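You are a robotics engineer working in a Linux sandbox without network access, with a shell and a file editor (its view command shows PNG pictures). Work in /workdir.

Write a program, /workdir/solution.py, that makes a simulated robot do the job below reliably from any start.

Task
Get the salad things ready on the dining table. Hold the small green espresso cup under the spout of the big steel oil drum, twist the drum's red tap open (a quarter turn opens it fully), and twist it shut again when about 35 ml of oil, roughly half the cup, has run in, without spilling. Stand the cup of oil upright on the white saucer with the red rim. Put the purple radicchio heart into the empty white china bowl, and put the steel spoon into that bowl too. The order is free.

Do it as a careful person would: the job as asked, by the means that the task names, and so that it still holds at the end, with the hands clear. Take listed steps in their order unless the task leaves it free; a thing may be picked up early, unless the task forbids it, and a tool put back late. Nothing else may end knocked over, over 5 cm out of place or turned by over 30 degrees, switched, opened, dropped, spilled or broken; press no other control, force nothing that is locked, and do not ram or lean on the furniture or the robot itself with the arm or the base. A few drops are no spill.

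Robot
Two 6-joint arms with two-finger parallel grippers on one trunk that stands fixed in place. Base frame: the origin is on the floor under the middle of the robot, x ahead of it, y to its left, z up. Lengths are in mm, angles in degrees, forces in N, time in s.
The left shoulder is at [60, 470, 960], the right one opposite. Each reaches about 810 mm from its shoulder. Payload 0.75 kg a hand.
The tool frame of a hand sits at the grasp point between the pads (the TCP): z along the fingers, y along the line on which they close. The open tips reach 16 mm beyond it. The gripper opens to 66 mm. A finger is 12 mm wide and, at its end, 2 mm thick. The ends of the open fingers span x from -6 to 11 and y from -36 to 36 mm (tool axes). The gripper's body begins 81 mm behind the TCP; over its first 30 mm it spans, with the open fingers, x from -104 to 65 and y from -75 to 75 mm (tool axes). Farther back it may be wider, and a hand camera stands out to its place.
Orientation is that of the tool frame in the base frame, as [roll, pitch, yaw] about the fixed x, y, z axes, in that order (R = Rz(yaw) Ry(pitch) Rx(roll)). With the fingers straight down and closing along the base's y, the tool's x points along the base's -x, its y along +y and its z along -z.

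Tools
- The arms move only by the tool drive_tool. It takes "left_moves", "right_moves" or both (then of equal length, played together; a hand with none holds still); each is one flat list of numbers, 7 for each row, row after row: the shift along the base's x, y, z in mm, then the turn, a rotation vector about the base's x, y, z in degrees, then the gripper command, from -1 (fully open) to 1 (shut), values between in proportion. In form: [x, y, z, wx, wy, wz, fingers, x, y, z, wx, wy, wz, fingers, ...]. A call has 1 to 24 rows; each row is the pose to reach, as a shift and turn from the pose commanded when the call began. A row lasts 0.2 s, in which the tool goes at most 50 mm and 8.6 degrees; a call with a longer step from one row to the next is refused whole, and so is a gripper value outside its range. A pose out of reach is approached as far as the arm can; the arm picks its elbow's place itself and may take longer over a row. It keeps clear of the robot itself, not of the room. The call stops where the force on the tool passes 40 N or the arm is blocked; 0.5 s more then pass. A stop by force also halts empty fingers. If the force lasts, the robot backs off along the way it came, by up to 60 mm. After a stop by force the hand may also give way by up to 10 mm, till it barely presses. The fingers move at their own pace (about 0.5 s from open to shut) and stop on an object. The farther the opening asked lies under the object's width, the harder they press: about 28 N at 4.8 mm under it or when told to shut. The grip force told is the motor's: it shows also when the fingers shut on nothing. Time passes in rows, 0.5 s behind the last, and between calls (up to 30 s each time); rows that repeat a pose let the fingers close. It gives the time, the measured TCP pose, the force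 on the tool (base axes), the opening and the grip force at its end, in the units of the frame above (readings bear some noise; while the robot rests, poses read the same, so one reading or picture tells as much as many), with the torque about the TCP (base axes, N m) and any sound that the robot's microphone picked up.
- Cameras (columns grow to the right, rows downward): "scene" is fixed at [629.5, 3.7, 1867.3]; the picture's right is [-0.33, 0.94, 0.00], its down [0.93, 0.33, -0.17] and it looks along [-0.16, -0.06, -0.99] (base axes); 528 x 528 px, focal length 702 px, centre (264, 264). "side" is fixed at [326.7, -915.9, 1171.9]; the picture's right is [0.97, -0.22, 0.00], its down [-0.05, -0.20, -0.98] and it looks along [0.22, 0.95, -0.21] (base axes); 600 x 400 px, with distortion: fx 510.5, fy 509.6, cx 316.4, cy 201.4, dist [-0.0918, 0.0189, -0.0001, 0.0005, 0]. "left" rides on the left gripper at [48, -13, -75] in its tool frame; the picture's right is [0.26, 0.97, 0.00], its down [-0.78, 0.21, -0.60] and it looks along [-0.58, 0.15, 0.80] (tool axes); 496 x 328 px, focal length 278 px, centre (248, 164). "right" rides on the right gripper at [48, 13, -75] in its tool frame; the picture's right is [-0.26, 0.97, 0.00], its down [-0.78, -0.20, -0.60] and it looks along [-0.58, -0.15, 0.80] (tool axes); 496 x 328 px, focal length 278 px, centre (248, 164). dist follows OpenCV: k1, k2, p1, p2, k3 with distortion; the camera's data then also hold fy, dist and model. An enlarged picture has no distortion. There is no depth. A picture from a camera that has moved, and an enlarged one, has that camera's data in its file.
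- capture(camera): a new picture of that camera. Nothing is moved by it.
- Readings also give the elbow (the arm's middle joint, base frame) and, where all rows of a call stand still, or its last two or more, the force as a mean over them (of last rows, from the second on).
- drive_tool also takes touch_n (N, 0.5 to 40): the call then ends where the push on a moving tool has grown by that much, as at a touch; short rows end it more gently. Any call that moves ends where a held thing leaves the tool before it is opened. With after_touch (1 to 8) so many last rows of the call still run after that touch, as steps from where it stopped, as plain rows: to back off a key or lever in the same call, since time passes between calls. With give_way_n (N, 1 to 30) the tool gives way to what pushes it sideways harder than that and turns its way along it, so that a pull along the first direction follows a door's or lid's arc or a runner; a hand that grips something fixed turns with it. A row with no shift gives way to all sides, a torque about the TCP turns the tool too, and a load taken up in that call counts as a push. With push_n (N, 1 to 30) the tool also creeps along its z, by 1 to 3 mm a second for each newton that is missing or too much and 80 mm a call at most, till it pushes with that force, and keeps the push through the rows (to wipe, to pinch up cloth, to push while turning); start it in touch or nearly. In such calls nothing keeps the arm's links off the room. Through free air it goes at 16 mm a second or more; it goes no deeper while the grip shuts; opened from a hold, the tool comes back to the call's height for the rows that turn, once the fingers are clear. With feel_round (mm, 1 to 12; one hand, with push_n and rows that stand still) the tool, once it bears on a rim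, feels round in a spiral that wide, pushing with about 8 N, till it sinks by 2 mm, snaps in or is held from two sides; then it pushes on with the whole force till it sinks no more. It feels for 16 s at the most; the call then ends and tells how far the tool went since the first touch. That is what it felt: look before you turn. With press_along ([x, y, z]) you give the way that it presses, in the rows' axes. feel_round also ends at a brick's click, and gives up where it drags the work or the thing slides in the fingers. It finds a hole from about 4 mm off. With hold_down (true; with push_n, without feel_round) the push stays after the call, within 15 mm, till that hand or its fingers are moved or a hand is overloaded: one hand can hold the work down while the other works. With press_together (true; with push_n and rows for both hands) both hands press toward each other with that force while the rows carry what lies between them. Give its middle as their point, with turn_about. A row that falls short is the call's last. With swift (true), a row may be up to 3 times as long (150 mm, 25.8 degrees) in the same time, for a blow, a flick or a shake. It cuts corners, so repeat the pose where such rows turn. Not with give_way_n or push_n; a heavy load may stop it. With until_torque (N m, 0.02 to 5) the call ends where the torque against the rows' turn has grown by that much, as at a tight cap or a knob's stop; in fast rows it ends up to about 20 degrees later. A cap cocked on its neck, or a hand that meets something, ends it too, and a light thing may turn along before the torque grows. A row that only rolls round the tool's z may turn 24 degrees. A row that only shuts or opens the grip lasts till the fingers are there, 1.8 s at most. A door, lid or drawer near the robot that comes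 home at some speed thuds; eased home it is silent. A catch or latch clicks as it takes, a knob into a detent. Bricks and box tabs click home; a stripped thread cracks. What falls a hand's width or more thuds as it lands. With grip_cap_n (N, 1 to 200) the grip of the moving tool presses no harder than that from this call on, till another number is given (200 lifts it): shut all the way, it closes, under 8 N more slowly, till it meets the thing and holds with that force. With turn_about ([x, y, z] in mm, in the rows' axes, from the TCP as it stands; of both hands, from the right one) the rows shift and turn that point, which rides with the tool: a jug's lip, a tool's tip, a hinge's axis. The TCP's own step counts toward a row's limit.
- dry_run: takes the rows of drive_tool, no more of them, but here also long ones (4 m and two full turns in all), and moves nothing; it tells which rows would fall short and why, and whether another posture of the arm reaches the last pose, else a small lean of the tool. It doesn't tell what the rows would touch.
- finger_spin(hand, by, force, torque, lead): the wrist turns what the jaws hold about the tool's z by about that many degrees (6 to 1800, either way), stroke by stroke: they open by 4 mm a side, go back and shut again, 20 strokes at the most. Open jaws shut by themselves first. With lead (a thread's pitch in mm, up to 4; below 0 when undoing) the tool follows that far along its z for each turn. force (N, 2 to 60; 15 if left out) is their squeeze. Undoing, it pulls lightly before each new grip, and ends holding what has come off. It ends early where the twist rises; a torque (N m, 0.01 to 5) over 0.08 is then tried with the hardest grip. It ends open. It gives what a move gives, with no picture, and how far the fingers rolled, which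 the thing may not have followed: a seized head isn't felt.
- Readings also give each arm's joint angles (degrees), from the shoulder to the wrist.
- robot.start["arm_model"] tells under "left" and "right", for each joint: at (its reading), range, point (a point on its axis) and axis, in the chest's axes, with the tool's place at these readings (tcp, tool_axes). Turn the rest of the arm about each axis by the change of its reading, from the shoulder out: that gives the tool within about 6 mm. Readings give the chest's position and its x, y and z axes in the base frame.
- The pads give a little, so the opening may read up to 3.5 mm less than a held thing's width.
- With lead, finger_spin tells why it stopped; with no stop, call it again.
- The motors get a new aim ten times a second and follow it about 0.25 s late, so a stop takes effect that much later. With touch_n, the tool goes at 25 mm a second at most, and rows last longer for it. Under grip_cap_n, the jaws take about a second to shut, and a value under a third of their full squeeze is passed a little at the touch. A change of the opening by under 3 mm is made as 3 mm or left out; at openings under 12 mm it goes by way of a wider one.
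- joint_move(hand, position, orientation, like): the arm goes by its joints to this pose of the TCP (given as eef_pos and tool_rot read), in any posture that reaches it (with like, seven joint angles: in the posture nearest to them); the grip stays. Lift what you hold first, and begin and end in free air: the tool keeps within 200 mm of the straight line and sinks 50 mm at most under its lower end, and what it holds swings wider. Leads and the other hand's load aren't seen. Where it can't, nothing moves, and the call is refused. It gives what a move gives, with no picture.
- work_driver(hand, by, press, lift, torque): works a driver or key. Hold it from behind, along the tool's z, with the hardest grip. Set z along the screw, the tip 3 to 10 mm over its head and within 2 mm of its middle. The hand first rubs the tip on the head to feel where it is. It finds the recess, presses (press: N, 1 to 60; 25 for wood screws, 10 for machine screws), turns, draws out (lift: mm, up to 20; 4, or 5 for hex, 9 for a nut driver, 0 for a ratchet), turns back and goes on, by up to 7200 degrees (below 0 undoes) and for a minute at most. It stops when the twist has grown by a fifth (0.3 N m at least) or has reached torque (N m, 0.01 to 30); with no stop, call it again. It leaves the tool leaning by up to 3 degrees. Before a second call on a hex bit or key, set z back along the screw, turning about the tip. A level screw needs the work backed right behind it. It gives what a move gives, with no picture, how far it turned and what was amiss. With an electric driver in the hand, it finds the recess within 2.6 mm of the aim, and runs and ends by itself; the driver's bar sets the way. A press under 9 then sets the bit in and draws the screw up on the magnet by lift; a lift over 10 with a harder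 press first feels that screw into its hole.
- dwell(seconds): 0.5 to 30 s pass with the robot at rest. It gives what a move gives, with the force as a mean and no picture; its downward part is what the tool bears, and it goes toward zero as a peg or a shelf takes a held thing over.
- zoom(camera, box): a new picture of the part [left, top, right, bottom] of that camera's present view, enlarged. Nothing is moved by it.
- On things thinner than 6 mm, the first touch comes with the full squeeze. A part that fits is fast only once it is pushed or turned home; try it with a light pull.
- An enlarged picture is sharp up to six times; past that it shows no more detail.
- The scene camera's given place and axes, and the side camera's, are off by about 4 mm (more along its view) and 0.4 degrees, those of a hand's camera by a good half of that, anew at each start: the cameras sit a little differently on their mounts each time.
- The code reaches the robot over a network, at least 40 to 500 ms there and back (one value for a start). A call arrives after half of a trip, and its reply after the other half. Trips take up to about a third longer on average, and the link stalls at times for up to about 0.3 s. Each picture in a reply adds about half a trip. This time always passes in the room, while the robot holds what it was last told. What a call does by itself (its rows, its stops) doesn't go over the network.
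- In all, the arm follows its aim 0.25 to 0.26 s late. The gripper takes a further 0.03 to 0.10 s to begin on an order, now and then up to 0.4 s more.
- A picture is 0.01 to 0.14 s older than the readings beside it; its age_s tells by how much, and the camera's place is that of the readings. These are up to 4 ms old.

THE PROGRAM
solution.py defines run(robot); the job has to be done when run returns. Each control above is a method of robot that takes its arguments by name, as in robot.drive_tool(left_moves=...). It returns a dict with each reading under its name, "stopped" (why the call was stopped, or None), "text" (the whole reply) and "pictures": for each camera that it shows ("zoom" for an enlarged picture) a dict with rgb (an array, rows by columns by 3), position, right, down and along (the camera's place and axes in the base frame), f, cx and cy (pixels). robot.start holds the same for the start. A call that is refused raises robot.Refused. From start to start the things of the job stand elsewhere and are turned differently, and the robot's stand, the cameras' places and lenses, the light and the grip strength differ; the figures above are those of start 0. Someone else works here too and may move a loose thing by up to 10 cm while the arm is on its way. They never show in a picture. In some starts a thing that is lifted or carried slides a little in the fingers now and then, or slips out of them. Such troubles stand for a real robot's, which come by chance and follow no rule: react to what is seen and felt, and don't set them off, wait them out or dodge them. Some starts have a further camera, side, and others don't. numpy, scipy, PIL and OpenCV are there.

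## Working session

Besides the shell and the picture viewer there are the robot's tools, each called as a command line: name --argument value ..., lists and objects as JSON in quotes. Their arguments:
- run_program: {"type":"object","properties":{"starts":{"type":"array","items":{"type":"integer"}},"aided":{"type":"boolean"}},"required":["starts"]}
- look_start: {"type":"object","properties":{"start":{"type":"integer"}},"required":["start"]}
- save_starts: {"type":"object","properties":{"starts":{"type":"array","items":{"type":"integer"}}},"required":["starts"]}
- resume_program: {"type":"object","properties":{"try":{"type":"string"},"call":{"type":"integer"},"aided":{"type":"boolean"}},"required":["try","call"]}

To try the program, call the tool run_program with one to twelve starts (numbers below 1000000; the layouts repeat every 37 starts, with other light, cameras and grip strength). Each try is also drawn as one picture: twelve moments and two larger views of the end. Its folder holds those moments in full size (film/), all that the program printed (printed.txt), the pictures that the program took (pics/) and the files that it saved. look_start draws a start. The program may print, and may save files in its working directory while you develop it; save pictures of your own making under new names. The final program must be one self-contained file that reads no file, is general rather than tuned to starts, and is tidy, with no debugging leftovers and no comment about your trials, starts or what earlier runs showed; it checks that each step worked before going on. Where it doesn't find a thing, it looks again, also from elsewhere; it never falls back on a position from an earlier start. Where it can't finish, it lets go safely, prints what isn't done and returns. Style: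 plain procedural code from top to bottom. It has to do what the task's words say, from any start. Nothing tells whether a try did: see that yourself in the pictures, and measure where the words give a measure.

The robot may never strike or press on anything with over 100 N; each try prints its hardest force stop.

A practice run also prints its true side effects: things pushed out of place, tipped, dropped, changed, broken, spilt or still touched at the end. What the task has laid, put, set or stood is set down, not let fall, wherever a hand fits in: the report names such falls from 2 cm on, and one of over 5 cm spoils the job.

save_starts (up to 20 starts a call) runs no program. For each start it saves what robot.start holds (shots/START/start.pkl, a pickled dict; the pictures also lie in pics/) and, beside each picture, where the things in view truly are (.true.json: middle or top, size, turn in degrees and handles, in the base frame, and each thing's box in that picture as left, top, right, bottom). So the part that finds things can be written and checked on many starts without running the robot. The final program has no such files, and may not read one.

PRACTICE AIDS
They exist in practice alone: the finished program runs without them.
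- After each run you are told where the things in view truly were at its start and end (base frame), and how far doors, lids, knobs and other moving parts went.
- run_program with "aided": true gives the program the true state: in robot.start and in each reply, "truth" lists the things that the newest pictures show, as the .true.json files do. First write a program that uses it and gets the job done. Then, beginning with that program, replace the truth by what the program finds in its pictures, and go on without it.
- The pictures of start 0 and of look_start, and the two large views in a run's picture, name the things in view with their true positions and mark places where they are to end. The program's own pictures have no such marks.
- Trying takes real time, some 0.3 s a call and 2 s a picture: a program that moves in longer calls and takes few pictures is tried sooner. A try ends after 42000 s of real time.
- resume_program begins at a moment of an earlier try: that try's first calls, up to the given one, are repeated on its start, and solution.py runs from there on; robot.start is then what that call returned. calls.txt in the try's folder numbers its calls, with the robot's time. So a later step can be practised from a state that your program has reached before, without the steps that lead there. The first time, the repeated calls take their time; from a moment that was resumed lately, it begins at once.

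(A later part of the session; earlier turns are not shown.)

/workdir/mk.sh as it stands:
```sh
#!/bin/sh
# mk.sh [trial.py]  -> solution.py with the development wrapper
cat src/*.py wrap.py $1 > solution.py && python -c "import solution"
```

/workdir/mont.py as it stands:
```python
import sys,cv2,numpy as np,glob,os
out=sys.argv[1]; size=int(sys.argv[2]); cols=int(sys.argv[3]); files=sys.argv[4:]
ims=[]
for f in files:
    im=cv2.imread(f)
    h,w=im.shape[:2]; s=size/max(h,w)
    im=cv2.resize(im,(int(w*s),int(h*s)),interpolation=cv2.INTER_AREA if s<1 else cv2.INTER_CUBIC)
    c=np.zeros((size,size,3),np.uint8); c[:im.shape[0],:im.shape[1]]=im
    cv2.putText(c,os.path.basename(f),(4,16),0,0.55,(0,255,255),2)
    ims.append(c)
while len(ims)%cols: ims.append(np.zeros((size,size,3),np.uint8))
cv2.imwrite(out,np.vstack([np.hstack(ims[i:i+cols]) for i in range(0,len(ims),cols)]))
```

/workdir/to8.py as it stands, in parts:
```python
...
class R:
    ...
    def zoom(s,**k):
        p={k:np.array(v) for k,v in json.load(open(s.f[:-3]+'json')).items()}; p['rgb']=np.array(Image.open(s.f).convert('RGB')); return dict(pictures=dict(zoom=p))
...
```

View /workdir/m1.png

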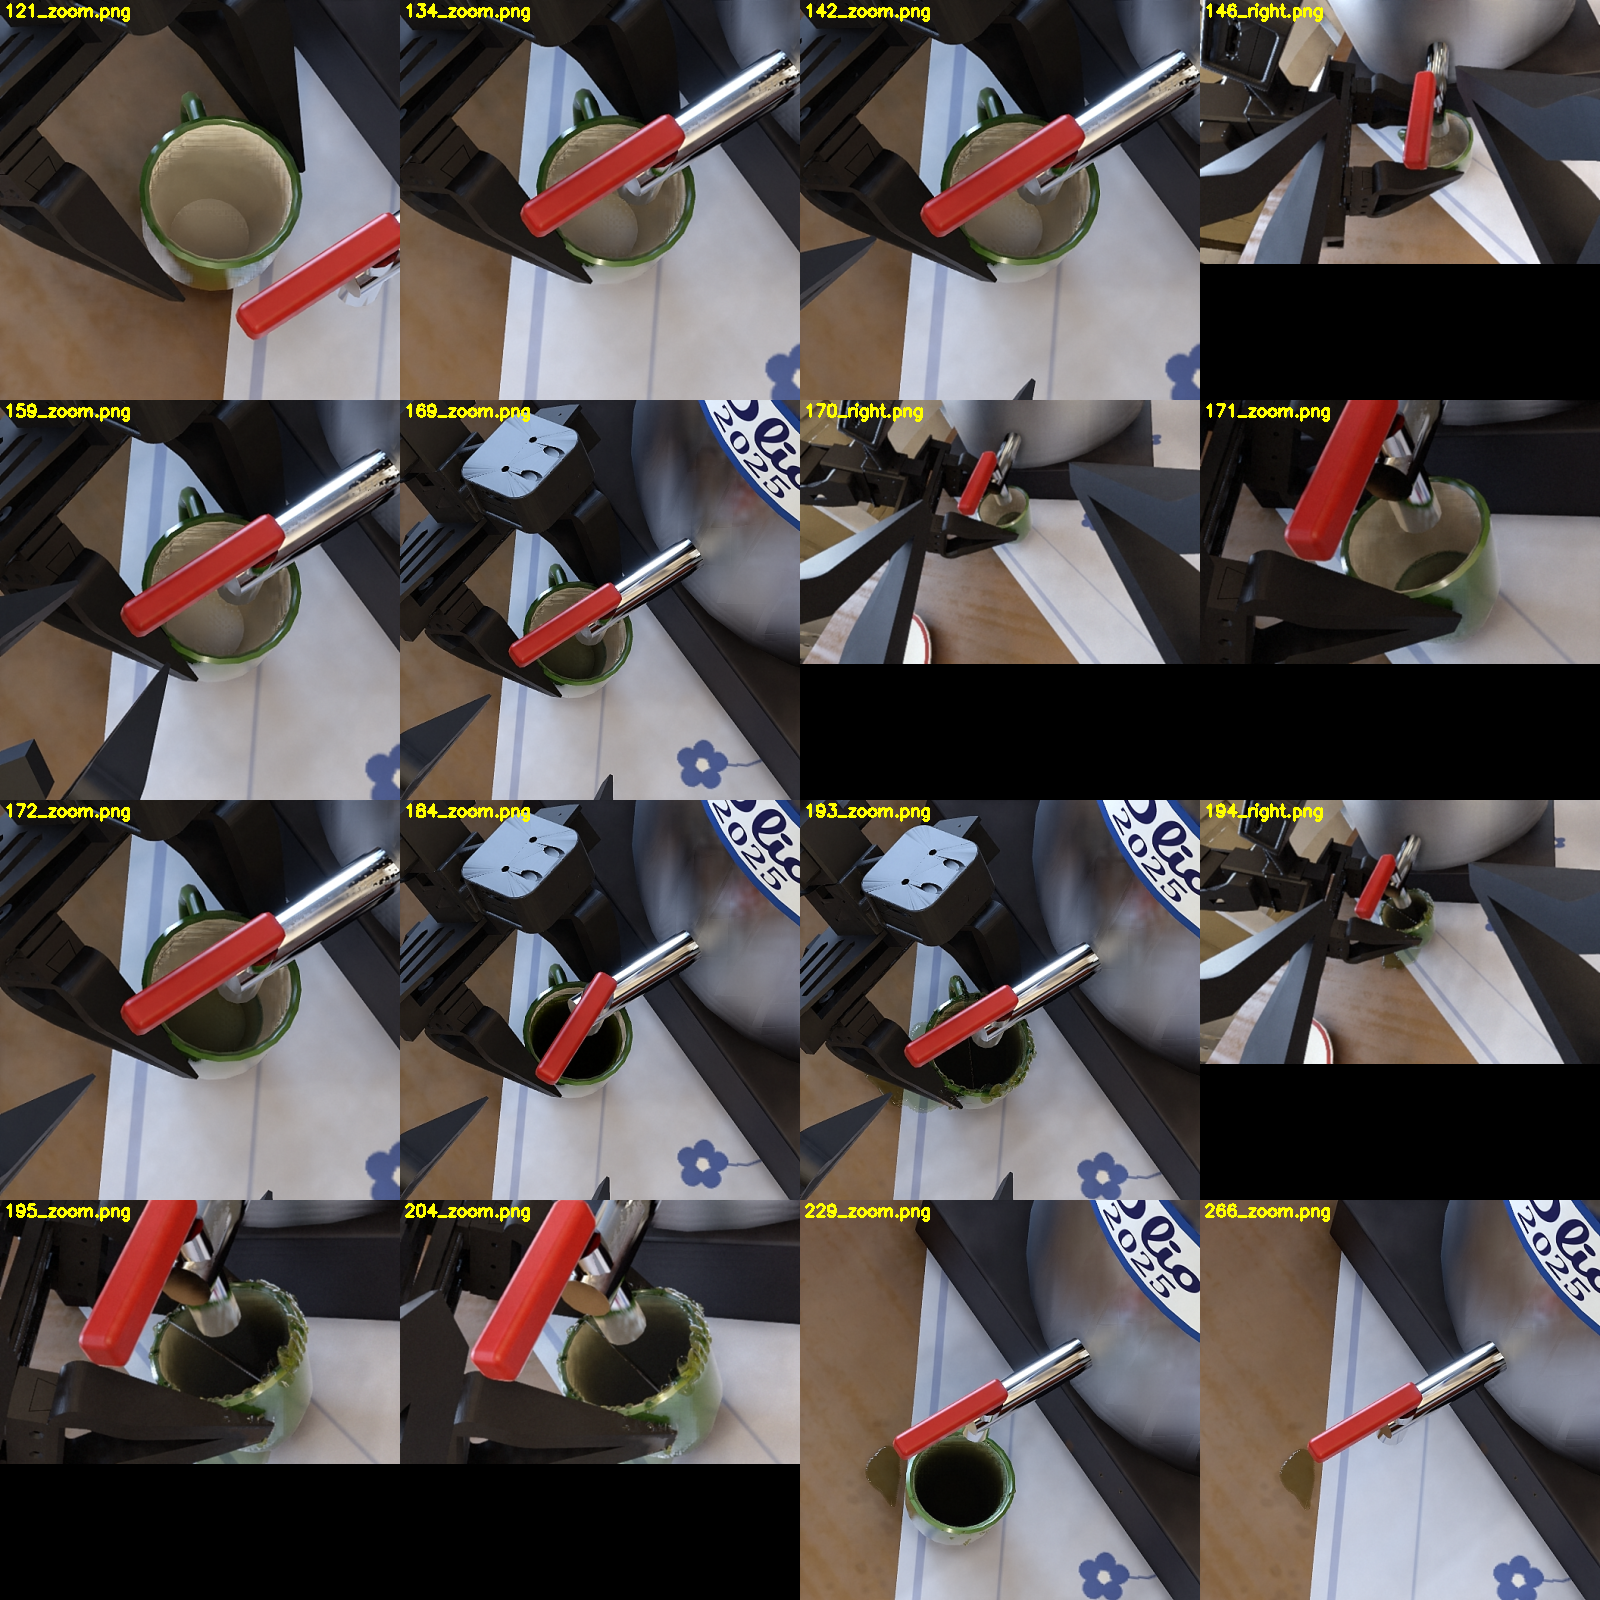

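```bash
cd /workdir && cat > peek.py <<'E'
import numpy as np, cv2
def run(robot):
    s=robot.start
    print(s.get('text'))
    print([ (t['name'],t.get('centre'),t.get('now')) for t in s.get('truth') or []])
    import json
    p=robot.capture(camera='scene')['pictures']['scene']
    d=np.array([585,125,890.])-np.array(p['position'])
    z=d@np.array(p['along']); u=p['cx']+p['f']*(d@np.array(p['right']))/z; v=p['cy']+p['f']*(d@np.array(p['down']))/z
    robot.zoom(camera='scene',box=[int(u-55),int(v-55),int(u+55),int(v+55)])
    robot.capture(camera='right')
E
cp peek.py solution.py
```

```text
(no output)
```

resume_program --try "runs/052_start27" --call 149 --aided true

```text
start 27: the program ran to its end; ended at 242 s after 3 calls; force stops 0; side effects: my cup is still touched; oil drum tap is still touched; picture: runs/053_start27/film.png
truly, at the start (base frame, mm): espresso cup middle [460.0, 205.0, 816.0], turned 135.0 degrees; saucer middle [410.0, 83.0, 797.0], turned -155.0 degrees; radicchio heart middle [658.0, 35.0, 816.0], turned 135.0 degrees; china bowl middle [700.0, -148.0, 829.0], turned 135.0 degrees; spoon middle [507.0, 4.0, 799.0], turned -126.0 degrees; oil tap middle [592.0, 125.0, 904.0], turned to 0.0 degrees (shut 0.0, open 90.0); oil drum middle [718.0, 252.0, 1032.0], turned -45.0 degrees
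truly, at the end (base frame, mm): espresso cup middle [600.0, 150.0, 823.0], turned 113.0 degrees; saucer middle [410.0, 83.0, 797.0], turned -155.0 degrees; radicchio heart middle [666.0, -133.0, 833.0], turned 99.0 degrees; china bowl middle [699.0, -149.0, 829.0], turned 136.0 degrees; spoon middle [738.0, -164.0, 844.0], turned 146.0 degrees; oil tap middle [591.0, 126.0, 904.0], turned to -0.0 degrees (shut 0.0, open 90.0); board game box middle [742.0, 277.0, 816.0], turned 135.0 degrees; oil drum middle [717.0, 252.0, 1032.0], turned -45.0 degrees; peach middle [905.0, 39.0, 918.0], turned 40.0 degrees; peach middle [899.0, -38.0, 915.0], turned -85.0 degrees; peach middle [933.0, -6.0, 968.0], turned -130.0 degrees; wooden riser middle [965.0, -4.0, 824.0], turned 135.0 degrees; oil drum lid middle [742.0, 277.0, 1214.0], turned -45.0 degrees; terracotta bowl middle [965.0, -4.0, 902.0], turned 147.0 degrees; peach middle [964.0, -6.0, 901.0], turned -94.0 degrees; seat cushion middle [693.0, 297.0, 458.0]
truly, parts that move: oil tap turns from 0 (shut) to 90 (open) degrees: 0 at the start, 0 to 0 on the way, -0 at the end
clock: 241.4
left_eef_pos: [601.9, 137.8, 835.6]
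left_tool_rot: [-178.9, 59.2, 149.7]
left_force: [-0.7, -0.2, -0.4]
left_ft_torque: [-0.04, -0.01, -0.02]
left_finger_gap: 52.6
left_grip_force: 12.7
left_joint angles: [31.5, 42.0, 0.0, 91.2, -0.5, -12.4, 1.0]
left_elbow: [269.1, 342.1, 1142.9]
right_eef_pos: [566.1, 119.2, 902.3]
right_tool_rot: [179.4, -71.8, 61.9]
right_force: [2.0, -1.3, 1.1]
right_ft_torque: [-0.03, -0.04, -0.04]
right_finger_gap: 26.3
right_grip_force: 1.2
right_joint angles: [45.5, 66.3, 0.0, 35.5, 65.4, 16.5, 110.3]
right_elbow: [269.0, -257.1, 1026.0]
right joints allow a turn about the tool's z of: [60.0, -280.0]
chest position: [0.3, -0.0, 959.7]
chest axes: [[1.0, 0.0, -0.0001], [0.0, 1.0, 0.0001], [0.0001, -0.0001, 1.0]]
[('espresso cup', [600.0, 150.0, 823.0], None), ('saucer', [410.0, 83.0, 797.0], None), ('radicchio heart', [666.0, -133.0, 833.0], None), ('china bowl', [699.0, -149.0, 829.0], None), ('spoon', [738.0, -164.0, 844.0], None), ('oil tap', [591.0, 126.0, 904.0], -0.0), ('board game box', [742.0, 276.0, 816.0], None), ('oil drum', [717.0, 252.0, 1032.0], None), ('peach', [905.0, 39.0, 918.0], None), ('peach', [899.0, -38.0, 915.0], None), ('peach', [933.0, -6.0, 968.0], None), ('wooden riser', [965.0, -4.0, 824.0], None), ('oil drum lid', [742.0, 277.0, 1214.0], None), ('terracotta bowl', [965.0, -4.0, 902.0], None), ('peach', [964.0, -6.0, 901.0], None), ('seat cushion', [693.0, 297.0, 458.0], None)]
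```

resume_program --try "runs/052_start27" --call 150 --aided true

```text
start 27: the program ran to its end; ended at 246 s after 3 calls; force stops 0; side effects: my cup is still touched; oil drum tap is still touched; picture: runs/054_start27/film.png
truly, at the start (base frame, mm): espresso cup middle [460.0, 205.0, 816.0], turned 135.0 degrees; saucer middle [410.0, 83.0, 797.0], turned -155.0 degrees; radicchio heart middle [658.0, 35.0, 816.0], turned 135.0 degrees; china bowl middle [700.0, -148.0, 829.0], turned 135.0 degrees; spoon middle [507.0, 4.0, 799.0], turned -126.0 degrees; oil tap middle [592.0, 125.0, 904.0], turned to 0.0 degrees (shut 0.0, open 90.0); oil drum middle [718.0, 252.0, 1032.0], turned -45.0 degrees
truly, at the end (base frame, mm): espresso cup middle [600.0, 150.0, 823.0], turned 113.0 degrees; saucer middle [410.0, 83.0, 797.0], turned -155.0 degrees; radicchio heart middle [666.0, -133.0, 833.0], turned 99.0 degrees; china bowl middle [699.0, -149.0, 829.0], turned 136.0 degrees; spoon middle [738.0, -164.0, 844.0], turned 146.0 degrees; oil tap middle [598.0, 125.0, 904.0], turned to 25.7 degrees (shut 0.0, open 90.0); board game box middle [743.0, 278.0, 816.0], turned 134.0 degrees; oil drum middle [718.0, 254.0, 1032.0], turned -46.0 degrees; peach middle [905.0, 39.0, 918.0], turned 40.0 degrees; peach middle [899.0, -38.0, 915.0], turned -85.0 degrees; peach middle [933.0, -6.0, 968.0], turned -130.0 degrees; oil drum lid middle [743.0, 279.0, 1214.0], turned -46.0 degrees; wooden riser middle [965.0, -4.0, 824.0], turned 135.0 degrees; terracotta bowl middle [965.0, -4.0, 902.0], turned 147.0 degrees; peach middle [964.0, -6.0, 901.0], turned -94.0 degrees; seat cushion middle [693.0, 297.0, 458.0]
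truly, parts that move: oil tap turns from 0 (shut) to 90 (open) degrees: 0 at the start, 0 to 25.7 on the way, 25.7 at the end
clock: 245.6
left_eef_pos: [601.9, 137.8, 835.6]
left_tool_rot: [-178.9, 59.2, 149.7]
left_force: [-0.5, -0.4, -0.5]
left_ft_torque: [-0.04, -0.01, -0.02]
left_finger_gap: 52.6
left_grip_force: 12.8
left_joint angles: [31.5, 42.0, 0.0, 91.2, -0.5, -12.4, 1.0]
left_elbow: [269.1, 342.1, 1142.9]
right_eef_pos: [575.6, 112.2, 906.0]
right_tool_rot: [177.5, -71.7, 63.0]
right_force: [1.6, -9.2, 4.5]
right_ft_torque: [-0.19, 0.03, 0.0]
right_finger_gap: 26.5
right_grip_force: 2.1
right_joint angles: [44.7, 66.4, 0.0, 34.5, 62.6, 16.8, 112.6]
right_elbow: [272.0, -260.1, 1025.0]
right joints allow a turn about the tool's z of: [60.0, -290.0]
chest position: [0.1, -0.3, 959.7]
chest axes: [[1.0, 0.0, 0.0001], [0.0, 1.0, 0.0004], [-0.0001, -0.0004, 1.0]]
[('espresso cup', [600.0, 150.0, 823.0], None), ('saucer', [410.0, 83.0, 797.0], None), ('radicchio heart', [666.0, -133.0, 833.0], None), ('china bowl', [699.0, -149.0, 829.0], None), ('spoon', [738.0, -164.0, 844.0], None), ('oil tap', [598.0, 125.0, 904.0], 25.7), ('board game box', [743.0, 278.0, 816.0], None), ('oil drum', [718.0, 254.0, 1032.0], None), ('peach', [905.0, 39.0, 918.0], None), ('peach', [899.0, -38.0, 915.0], None), ('peach', [933.0, -6.0, 968.0], None), ('oil drum lid', [743.0, 279.0, 1214.0], None), ('wooden riser', [965.0, -4.0, 824.0], None), ('terracotta bowl', [965.0, -4.0, 902.0], None), ('peach', [964.0, -6.0, 901.0], None), ('seat cushion', [693.0, 297.0, 458.0], None)]
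```

```bash
cd /workdir && ls runs/053_start27/pics runs/054_start27/pics | grep png; python3 mont.py m1.png 600 2 runs/053_start27/pics/*_zoom.png runs/054_start27/pics/*_zoom.png $(ls runs/053_start27/pics/*_right.png | tail -1) $(ls runs/054_start27/pics/*_right.png | tail -1)
```

```text
180_scene.png
181_zoom.png
182_right.png
182_scene.png
183_zoom.png
184_right.png
```

View /workdir/m1.png

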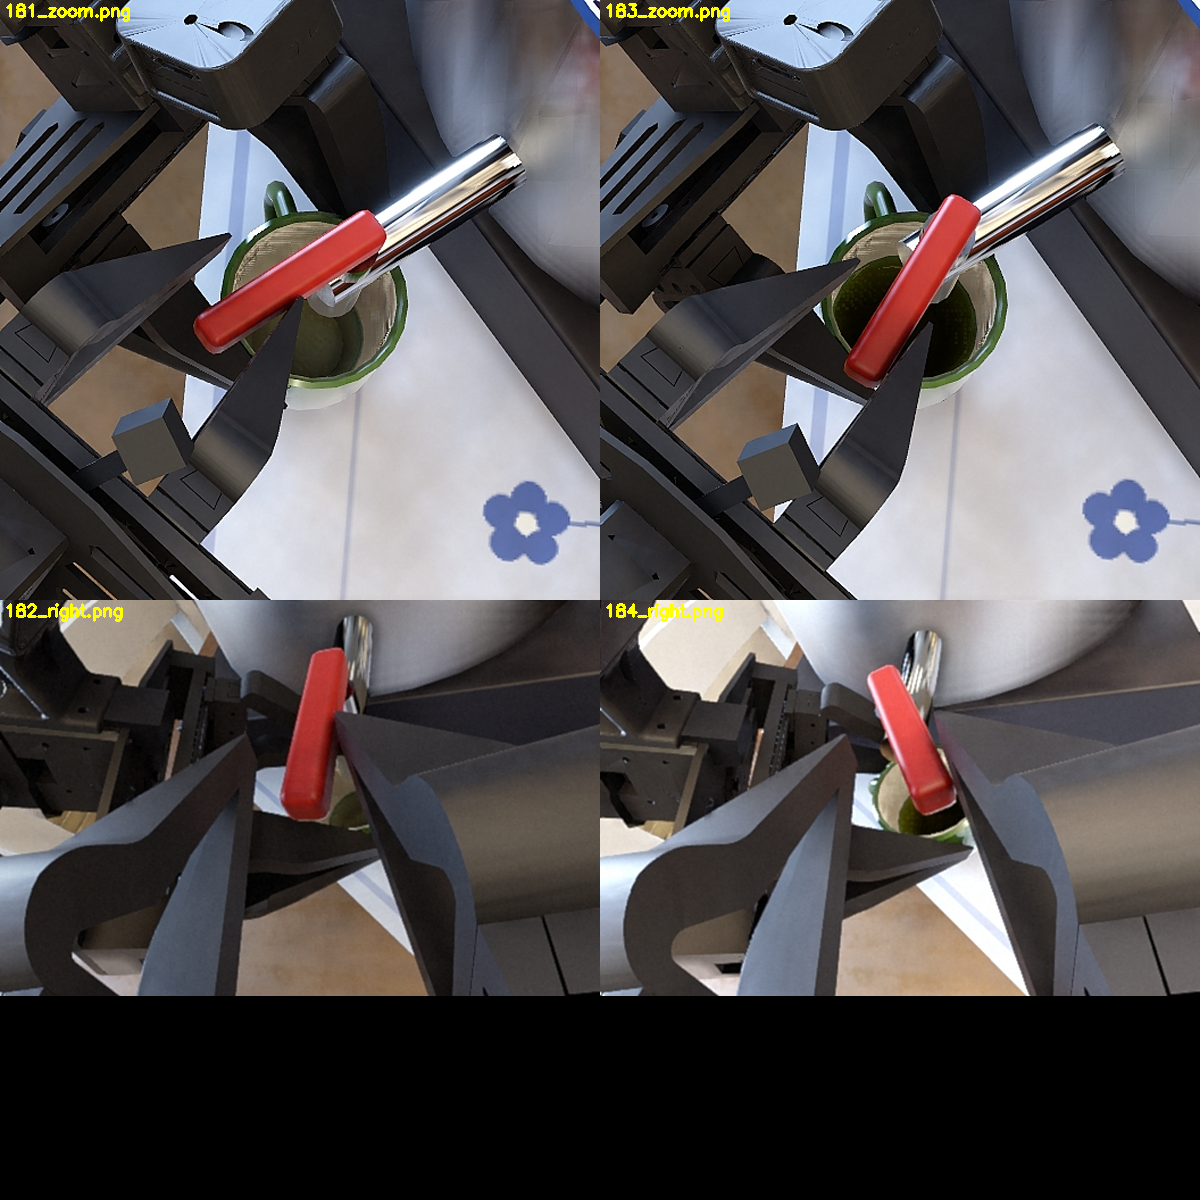

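```bash
cd /workdir && grep -h "lever angle" runs/0[3-5]*/log.txt | awk '{print $NF}' | python3 -c "
import sys,numpy as np
a=np.array([float(x) for x in sys.stdin]); print(len(a)); print(np.histogram(a,[-90,-2,2,4,8,12,20,30,90]))"; grep "lever angle" runs/0[3-5]*/log.txt | awk '$NF>7'; grep -h "slant" runs/04[5-9]*/log.txt runs/05*/log.txt | awk '{$1="";$2="";print}' | sort | uniq -c | sort -rn | head -30; sed -n 80,200p wrap.py
```

```text
322
(array([  0, 290,  25,   1,   4,   2,   0,   0]), array([-90,  -2,   2,   4,   8,  12,  20,  30,  90]))
runs/047_start119/log.txt:[267 509s] lever angle 10.6
runs/047_start119/log.txt:[275 532s] lever angle 10.6
runs/047_start120/log.txt:[276 520s] lever angle 11.3
runs/047_start120/log.txt:[284 543s] lever angle 11.2
runs/047_start121/log.txt:[293 523s] lever angle 7.4
runs/047_start122/log.txt:[263 454s] lever angle 14.0
runs/047_start122/log.txt:[271 476s] lever angle 14.6
     58   slant [18. 30.]
      1   slant [18. 29.8]
      1   slant [18. 29.7]
      1   slant [ 9.7 17.6]
      1   slant [ 9.7 17.5]
      1   slant [ 9.6 17.3]
      1   slant [ 9.5 15. ]
      1   slant [ 8.4 19.1]
      1   slant [ 6.4 15. ]
      1   slant [ 4. 19.1]
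      1   slant [ 3.6 15. ]
      1   slant [ 3.1 15. ]
hook('oil_in',_oil)
hook('twist_tap',lambda r,robot,lv,sl,h: say('twist',h,r))
hook('feel_lever',lambda r,*a: say('felt',r,'scene',things['lever'],'true',true_pose('lever')))
hook('cup_is_off',lambda r,*a: say('cup is off',r,local(true_pose('cup')[:3],true_pose('lever')) if true_pose('cup') is not None else ''))
def _swivel(r,robot,hand,q,offs,*a):
    A=arms[hand]; say('  swivel',hand[0],np.array(offs),f'-> {r:.1f}','at',A['tcp'],f"gap {A['gap']:.1f}",'dq',(A['joints']-q).round(2).tolist(),'F',np.round(D['rep'][hand+'_force']),'tap',(D['T'].get('oil tap') or {}).get('now'),(D['T'].get('oil tap') or {}).get('pivot'))
hook('swivel',_swivel)
_run=run
def run(robot):
    try: (globals().get('trial') or _run)(Proxy(robot))
    except Exception: say(traceback.format_exc()); print('CRASH',traceback.format_exc()[-300:])
    say('end')
import pickle
def dump(tag):
    pickle.dump((arms,things,D['start'],oil),open(f"state_{D['n']:03d}_{tag}.pkl",'wb'))
def restore(robot,path):
    import glob
    f=glob.glob('/workdir/runs/'+path+'*.pkl')[0]
    a,t,s,o=pickle.load(open(f,'rb')); oil.update(o); arms.update(a); things.update(t); robot.start=D['start']=s; D['n']=int(f.split('state_')[1][:3])
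for _n in ('survey','put_in_bowl','pick_cup','stand_beside_spout','hold_under_spout','work_tap','fill_cup','feel_lever','measure_oil'):
    if _n in globals(): hook(_n,lambda r,*a,_n=_n,**k: dump(_n))
def keep(tag,p):
    pickle.dump((p,dict(D['T']),dict(things),{h:dict(arms[h]) for h in arms}),open(f"k{D['n']:03d}_{tag}.pkl",'wb'))
```

```bash
cd /workdir && sed -n 84,200p runs/052_start36/calls.txt | awk '{printf "%s:%s:%s ", $1,$2,substr($4,1,5)}'; echo; ls runs/052_start36/pics | grep png | tr '\n' ' '
```

```text
84:183.4:zoom 85:184.3:zoom 86:190.4:drive 87:192.5:drive 88:193.0:captu 89:193.8:zoom 90:196.6:drive 91:197.2:captu 92:200.8:drive 93:204.5:drive 94:206.6:drive 95:209.0:drive 96:215.0:drive 97:219.8:drive 98:221.1:joint 99:221.6:zoom 100:222.6:zoom 101:228.8:drive 102:230.9:drive 103:231.5:captu 104:232.3:zoom 105:235.7:drive 106:236.3:captu 107:239.8:drive 108:243.3:drive 109:245.4:drive 110:247.9:drive 111:253.9:drive 112:258.2:drive 113:259.6:joint 114:260.1:zoom 115:261.3:zoom 116:267.2:drive 117:269.4:drive 118:270.0:captu 119:270.8:zoom 120:273.2:drive 121:273.8:captu 122:277.5:drive 123:281.0:drive 124:283.7:drive 125:290.0:drive 126:293.2:drive 127:295.7:drive 128:297.9:drive 129:300.3:drive 130:301.8:drive 131:303.8:drive 132:306.4:drive 133:307.0:zoom 134:310.8:drive 135:313.0:drive 136:315.4:drive 137:320.9:drive 138:322.3:joint 139:322.8:zoom 140:323.8:zoom 141:324.8:captu 142:325.7:zoom 143:326.7:zoom 144:327.7:zoom 145:332.2:drive 146:332.9:captu 147:337.5:drive 148:338.7:joint 149:339.4:zoom 150:343.9:drive 151:344.6:captu 152:349.2:drive 153:350.6:joint 154:351.3:zoom 155:356.2:drive 156:356.9:captu 157:361.9:drive 158:363.1:joint 159:363.7:zoom 160:364.5:zoom 161:365.4:zoom 162:366.3:captu 163:367.2:zoom 164:373.3:drive 165:375.4:drive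 166:376.0:captu 167:378.1:drive 168:380.6:drive 169:386.3:drive 170:387.6:joint 171:388.2:zoom 172:389.0:zoom 173:389.9:zoom 174:390.8:zoom 175:391.8:zoom 176:392.6:captu 177:393.7:zoom 178:394.8:zoom 179:395.7:zoom 180:400.3:drive 181:400.8:captu 182:405.5:drive 183:406.9:joint 184:407.5:zoom 185:412.1:drive 186:412.6:captu 187:417.3:drive 188:418.6:joint 189:419.1:zoom 190:423.9:drive 191:424.4:captu 192:429.2:drive 193:430.5:joint 194:431.1:zoom 
000_left.png 000_right.png 000_scene.png 000_side.png 003_scene.png 004_zoom.png 005_scene.png 006_zoom.png 007_scene.png 008_zoom.png 009_scene.png 010_zoom.png 011_scene.png 012_zoom.png 013_scene.png 014_zoom.png 015_zoom.png 016_zoom.png 020_right.png 021_zoom.png 036_zoom.png 050_zoom.png 051_zoom.png 052_zoom.png 053_zoom.png 054_zoom.png 056_zoom.png 060_right.png 061_zoom.png 064_right.png 071_zoom.png 083_zoom.png 084_zoom.png 085_zoom.png 086_zoom.png 087_zoom.png 091_left.png 092_zoom.png 094_left.png 104_zoom.png 105_zoom.png 109_left.png 110_zoom.png 112_left.png 122_zoom.png 123_zoom.png 127_left.png 128_zoom.png 130_left.png 140_zoom.png 141_zoom.png 144_left.png 145_zoom.png 148_left.png 162_zoom.png 168_zoom.png 170_zoom.png 171_scene.png 172_zoom.png 173_zoom.png 174_zoom.png 176_right.png 179_zoom.png 182_right.png 185_zoom.png 187_left.png 191_zoom.png 192_zoom.png 193_zoom.png 194_scene.png 195_zoom.png 198_left.png 204_zoom.png 205_zoom.png 206_zoom.png 207_zoom.png 208_zoom.png 209_scene.png 210_zoom.png 211_zoom.png 212_zoom.png 214_right.png 217_zoom.png 219_right.png 223_zoom.png 225_left.png 228_zoom.png 
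```

```bash
cd /workdir/runs/052_start36/pics && python3 /workdir/mont.py /workdir/m1.png 320 5 087_zoom.png 091_left.png 094_left.png 105_zoom.png 109_left.png 112_left.png 123_zoom.png 130_left.png 141_zoom.png 148_left.png 162_zoom.png 170_zoom.png 171_scene.png 172_zoom.png 176_right.png 182_right.png 187_left.png 191_zoom.png 195_zoom.png 198_left.png
```

```text
(no output)
```

View /workdir/m1.png

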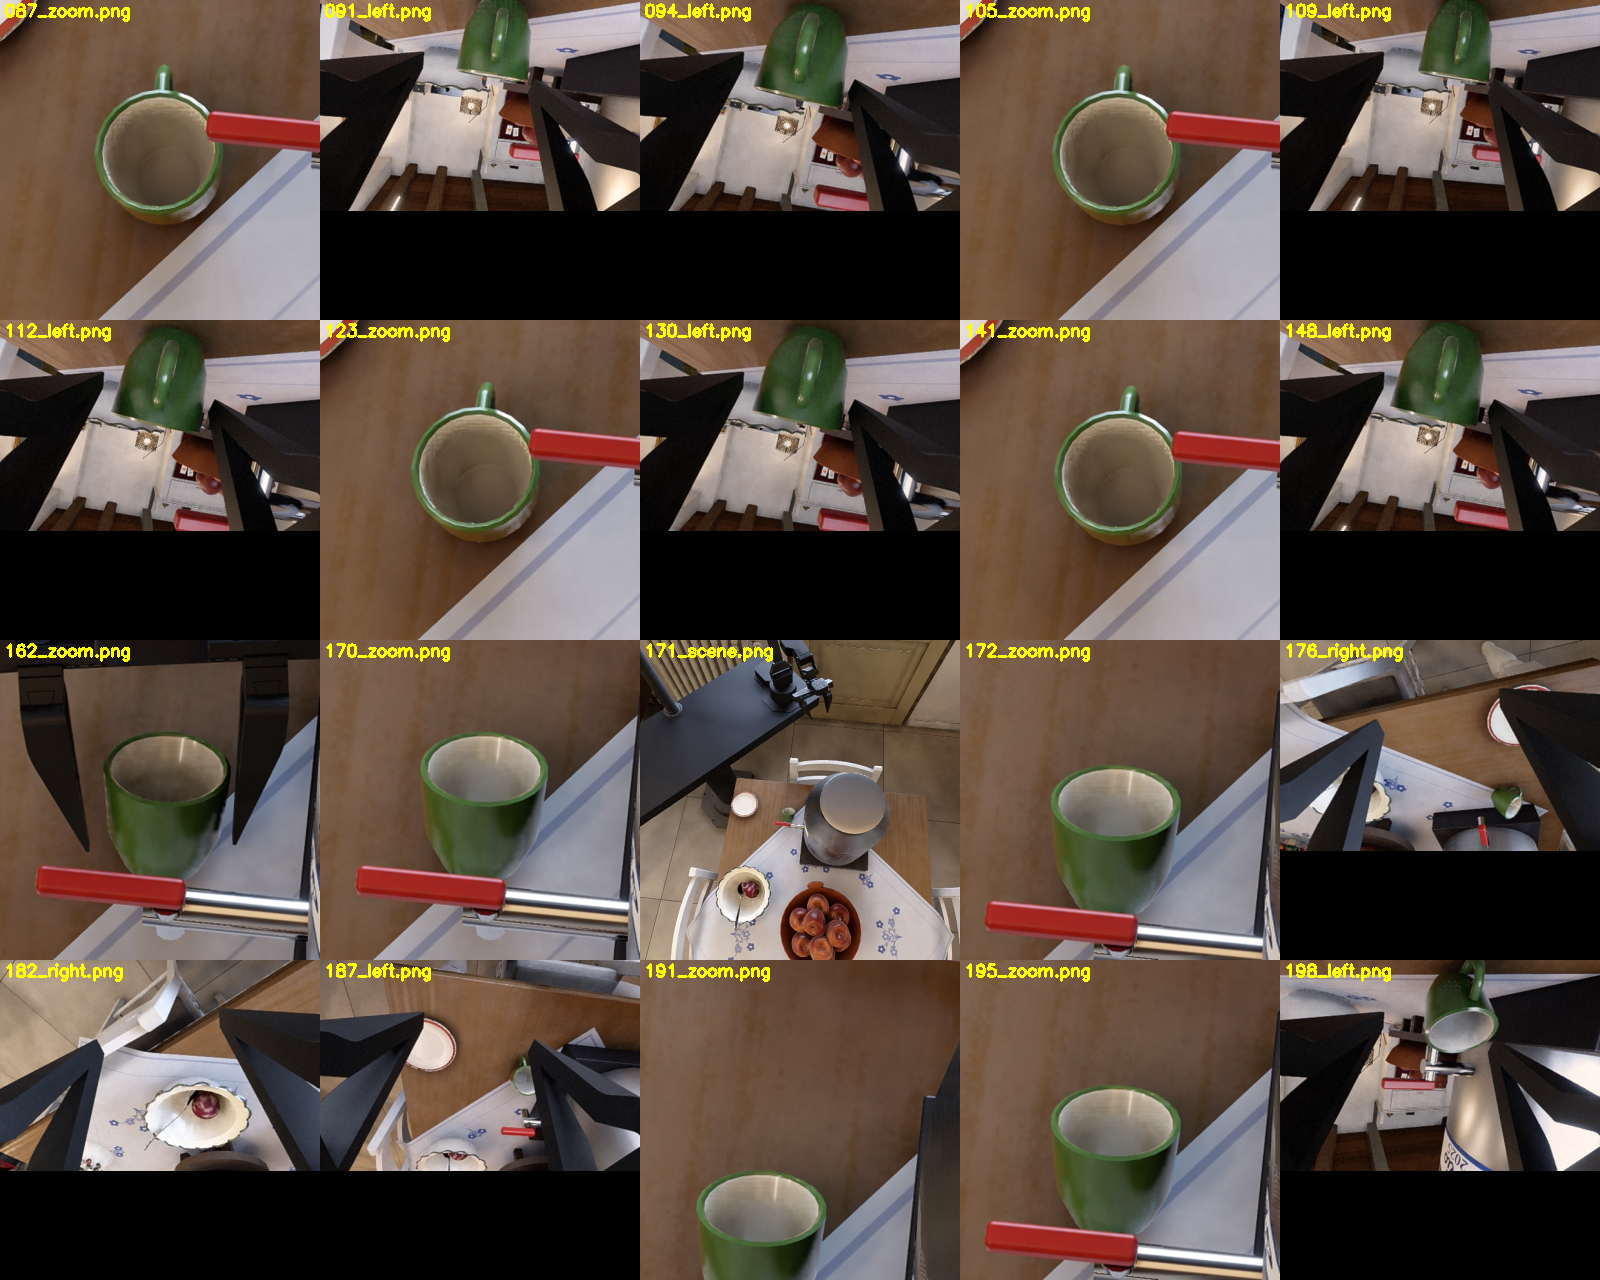

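```bash
cd /workdir
./mk.sh; cat brief.sh
```

```text
#!/bin/sh
# brief.sh RUN  -> key lines of each start's log
for d in runs/$1_start*; do echo "== $d"; grep -vE "STOPPED" $d/log.txt | grep -E "OIL|grip|STOP|SHORT|REFUSED|in bowl .* False|on saucer False|straddle False|twist .* False|felt None|REAR UP|TURNED|near spoon|Traceback" | sed -E "s/\{'name.*//; s/OIL ([0-9.]+) .*elev/OIL \1 elev/; s/near spoon .* q/near spoon q/; s/true \[[^]]*\] //" | cut -c1-110 | tr '\n' ';' | sed 's/;/; /g'; echo; done
```

run_program --starts '[36,27]' --aided true

```text
start 36: the program ran to its end; ended at 531 s after 241 calls; force stops 0; side effects: none; picture: runs/055_start36/film.png
truly, at the start (base frame, mm): espresso cup middle [541.0, 20.0, 816.0], turned 142.0 degrees; saucer middle [390.0, -8.0, 797.0], turned -100.0 degrees; radicchio heart middle [658.0, -35.0, 816.0], turned 135.0 degrees; china bowl middle [700.0, -219.0, 829.0], turned 135.0 degrees; spoon middle [523.0, -119.0, 799.0], turned 49.0 degrees; oil tap middle [592.0, 54.0, 904.0], turned to 0.0 degrees (shut 0.0, open 90.0)
truly, at the end (base frame, mm): espresso cup middle [389.0, -7.0, 824.0], turned 127.0 degrees; saucer middle [390.0, -8.0, 797.0], turned -100.0 degrees; radicchio heart middle [681.0, -207.0, 826.0], turned 79.0 degrees; china bowl middle [701.0, -219.0, 829.0], turned 135.0 degrees; spoon middle [744.0, -252.0, 848.0], turned 127.0 degrees; oil drum middle [718.0, 180.0, 1032.0], turned -44.0 degrees
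truly, parts that move: oil tap turns from 0 (shut) to 90 (open) degrees: 0 at the start, 0 to 0 on the way, 0 at the end

start 27: the program ran to its end; ended at 317 s after 196 calls; force stops 0; side effects: none; picture: runs/055_start27/film.png
truly, at the start (base frame, mm): espresso cup middle [460.0, 205.0, 816.0], turned 135.0 degrees; saucer middle [410.0, 83.0, 797.0], turned -155.0 degrees; radicchio heart middle [658.0, 35.0, 816.0], turned 135.0 degrees; china bowl middle [700.0, -148.0, 829.0], turned 135.0 degrees; spoon middle [507.0, 4.0, 799.0], turned -126.0 degrees; oil tap middle [592.0, 125.0, 904.0], turned to 0.0 degrees (shut 0.0, open 90.0); oil drum middle [718.0, 252.0, 1032.0], turned -45.0 degrees
truly, at the end (base frame, mm): espresso cup middle [413.0, 85.0, 824.0], turned 97.0 degrees; saucer middle [410.0, 83.0, 797.0], turned -155.0 degrees; radicchio heart middle [671.0, -126.0, 834.0], turned 95.0 degrees; china bowl middle [700.0, -150.0, 829.0], turned 134.0 degrees; spoon middle [730.0, -176.0, 844.0], turned 144.0 degrees; oil tap middle [593.0, 124.0, 904.0], turned to -0.0 degrees (shut 0.0, open 90.0); oil drum middle [718.0, 252.0, 1032.0], turned -45.0 degrees; oil drum lid middle [742.0, 277.0, 1214.0], turned -45.0 degrees
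truly, parts that move: oil tap turns from 0 (shut) to 90 (open) degrees: 0 at the start, 0 to 0 on the way, -0 at the end
```

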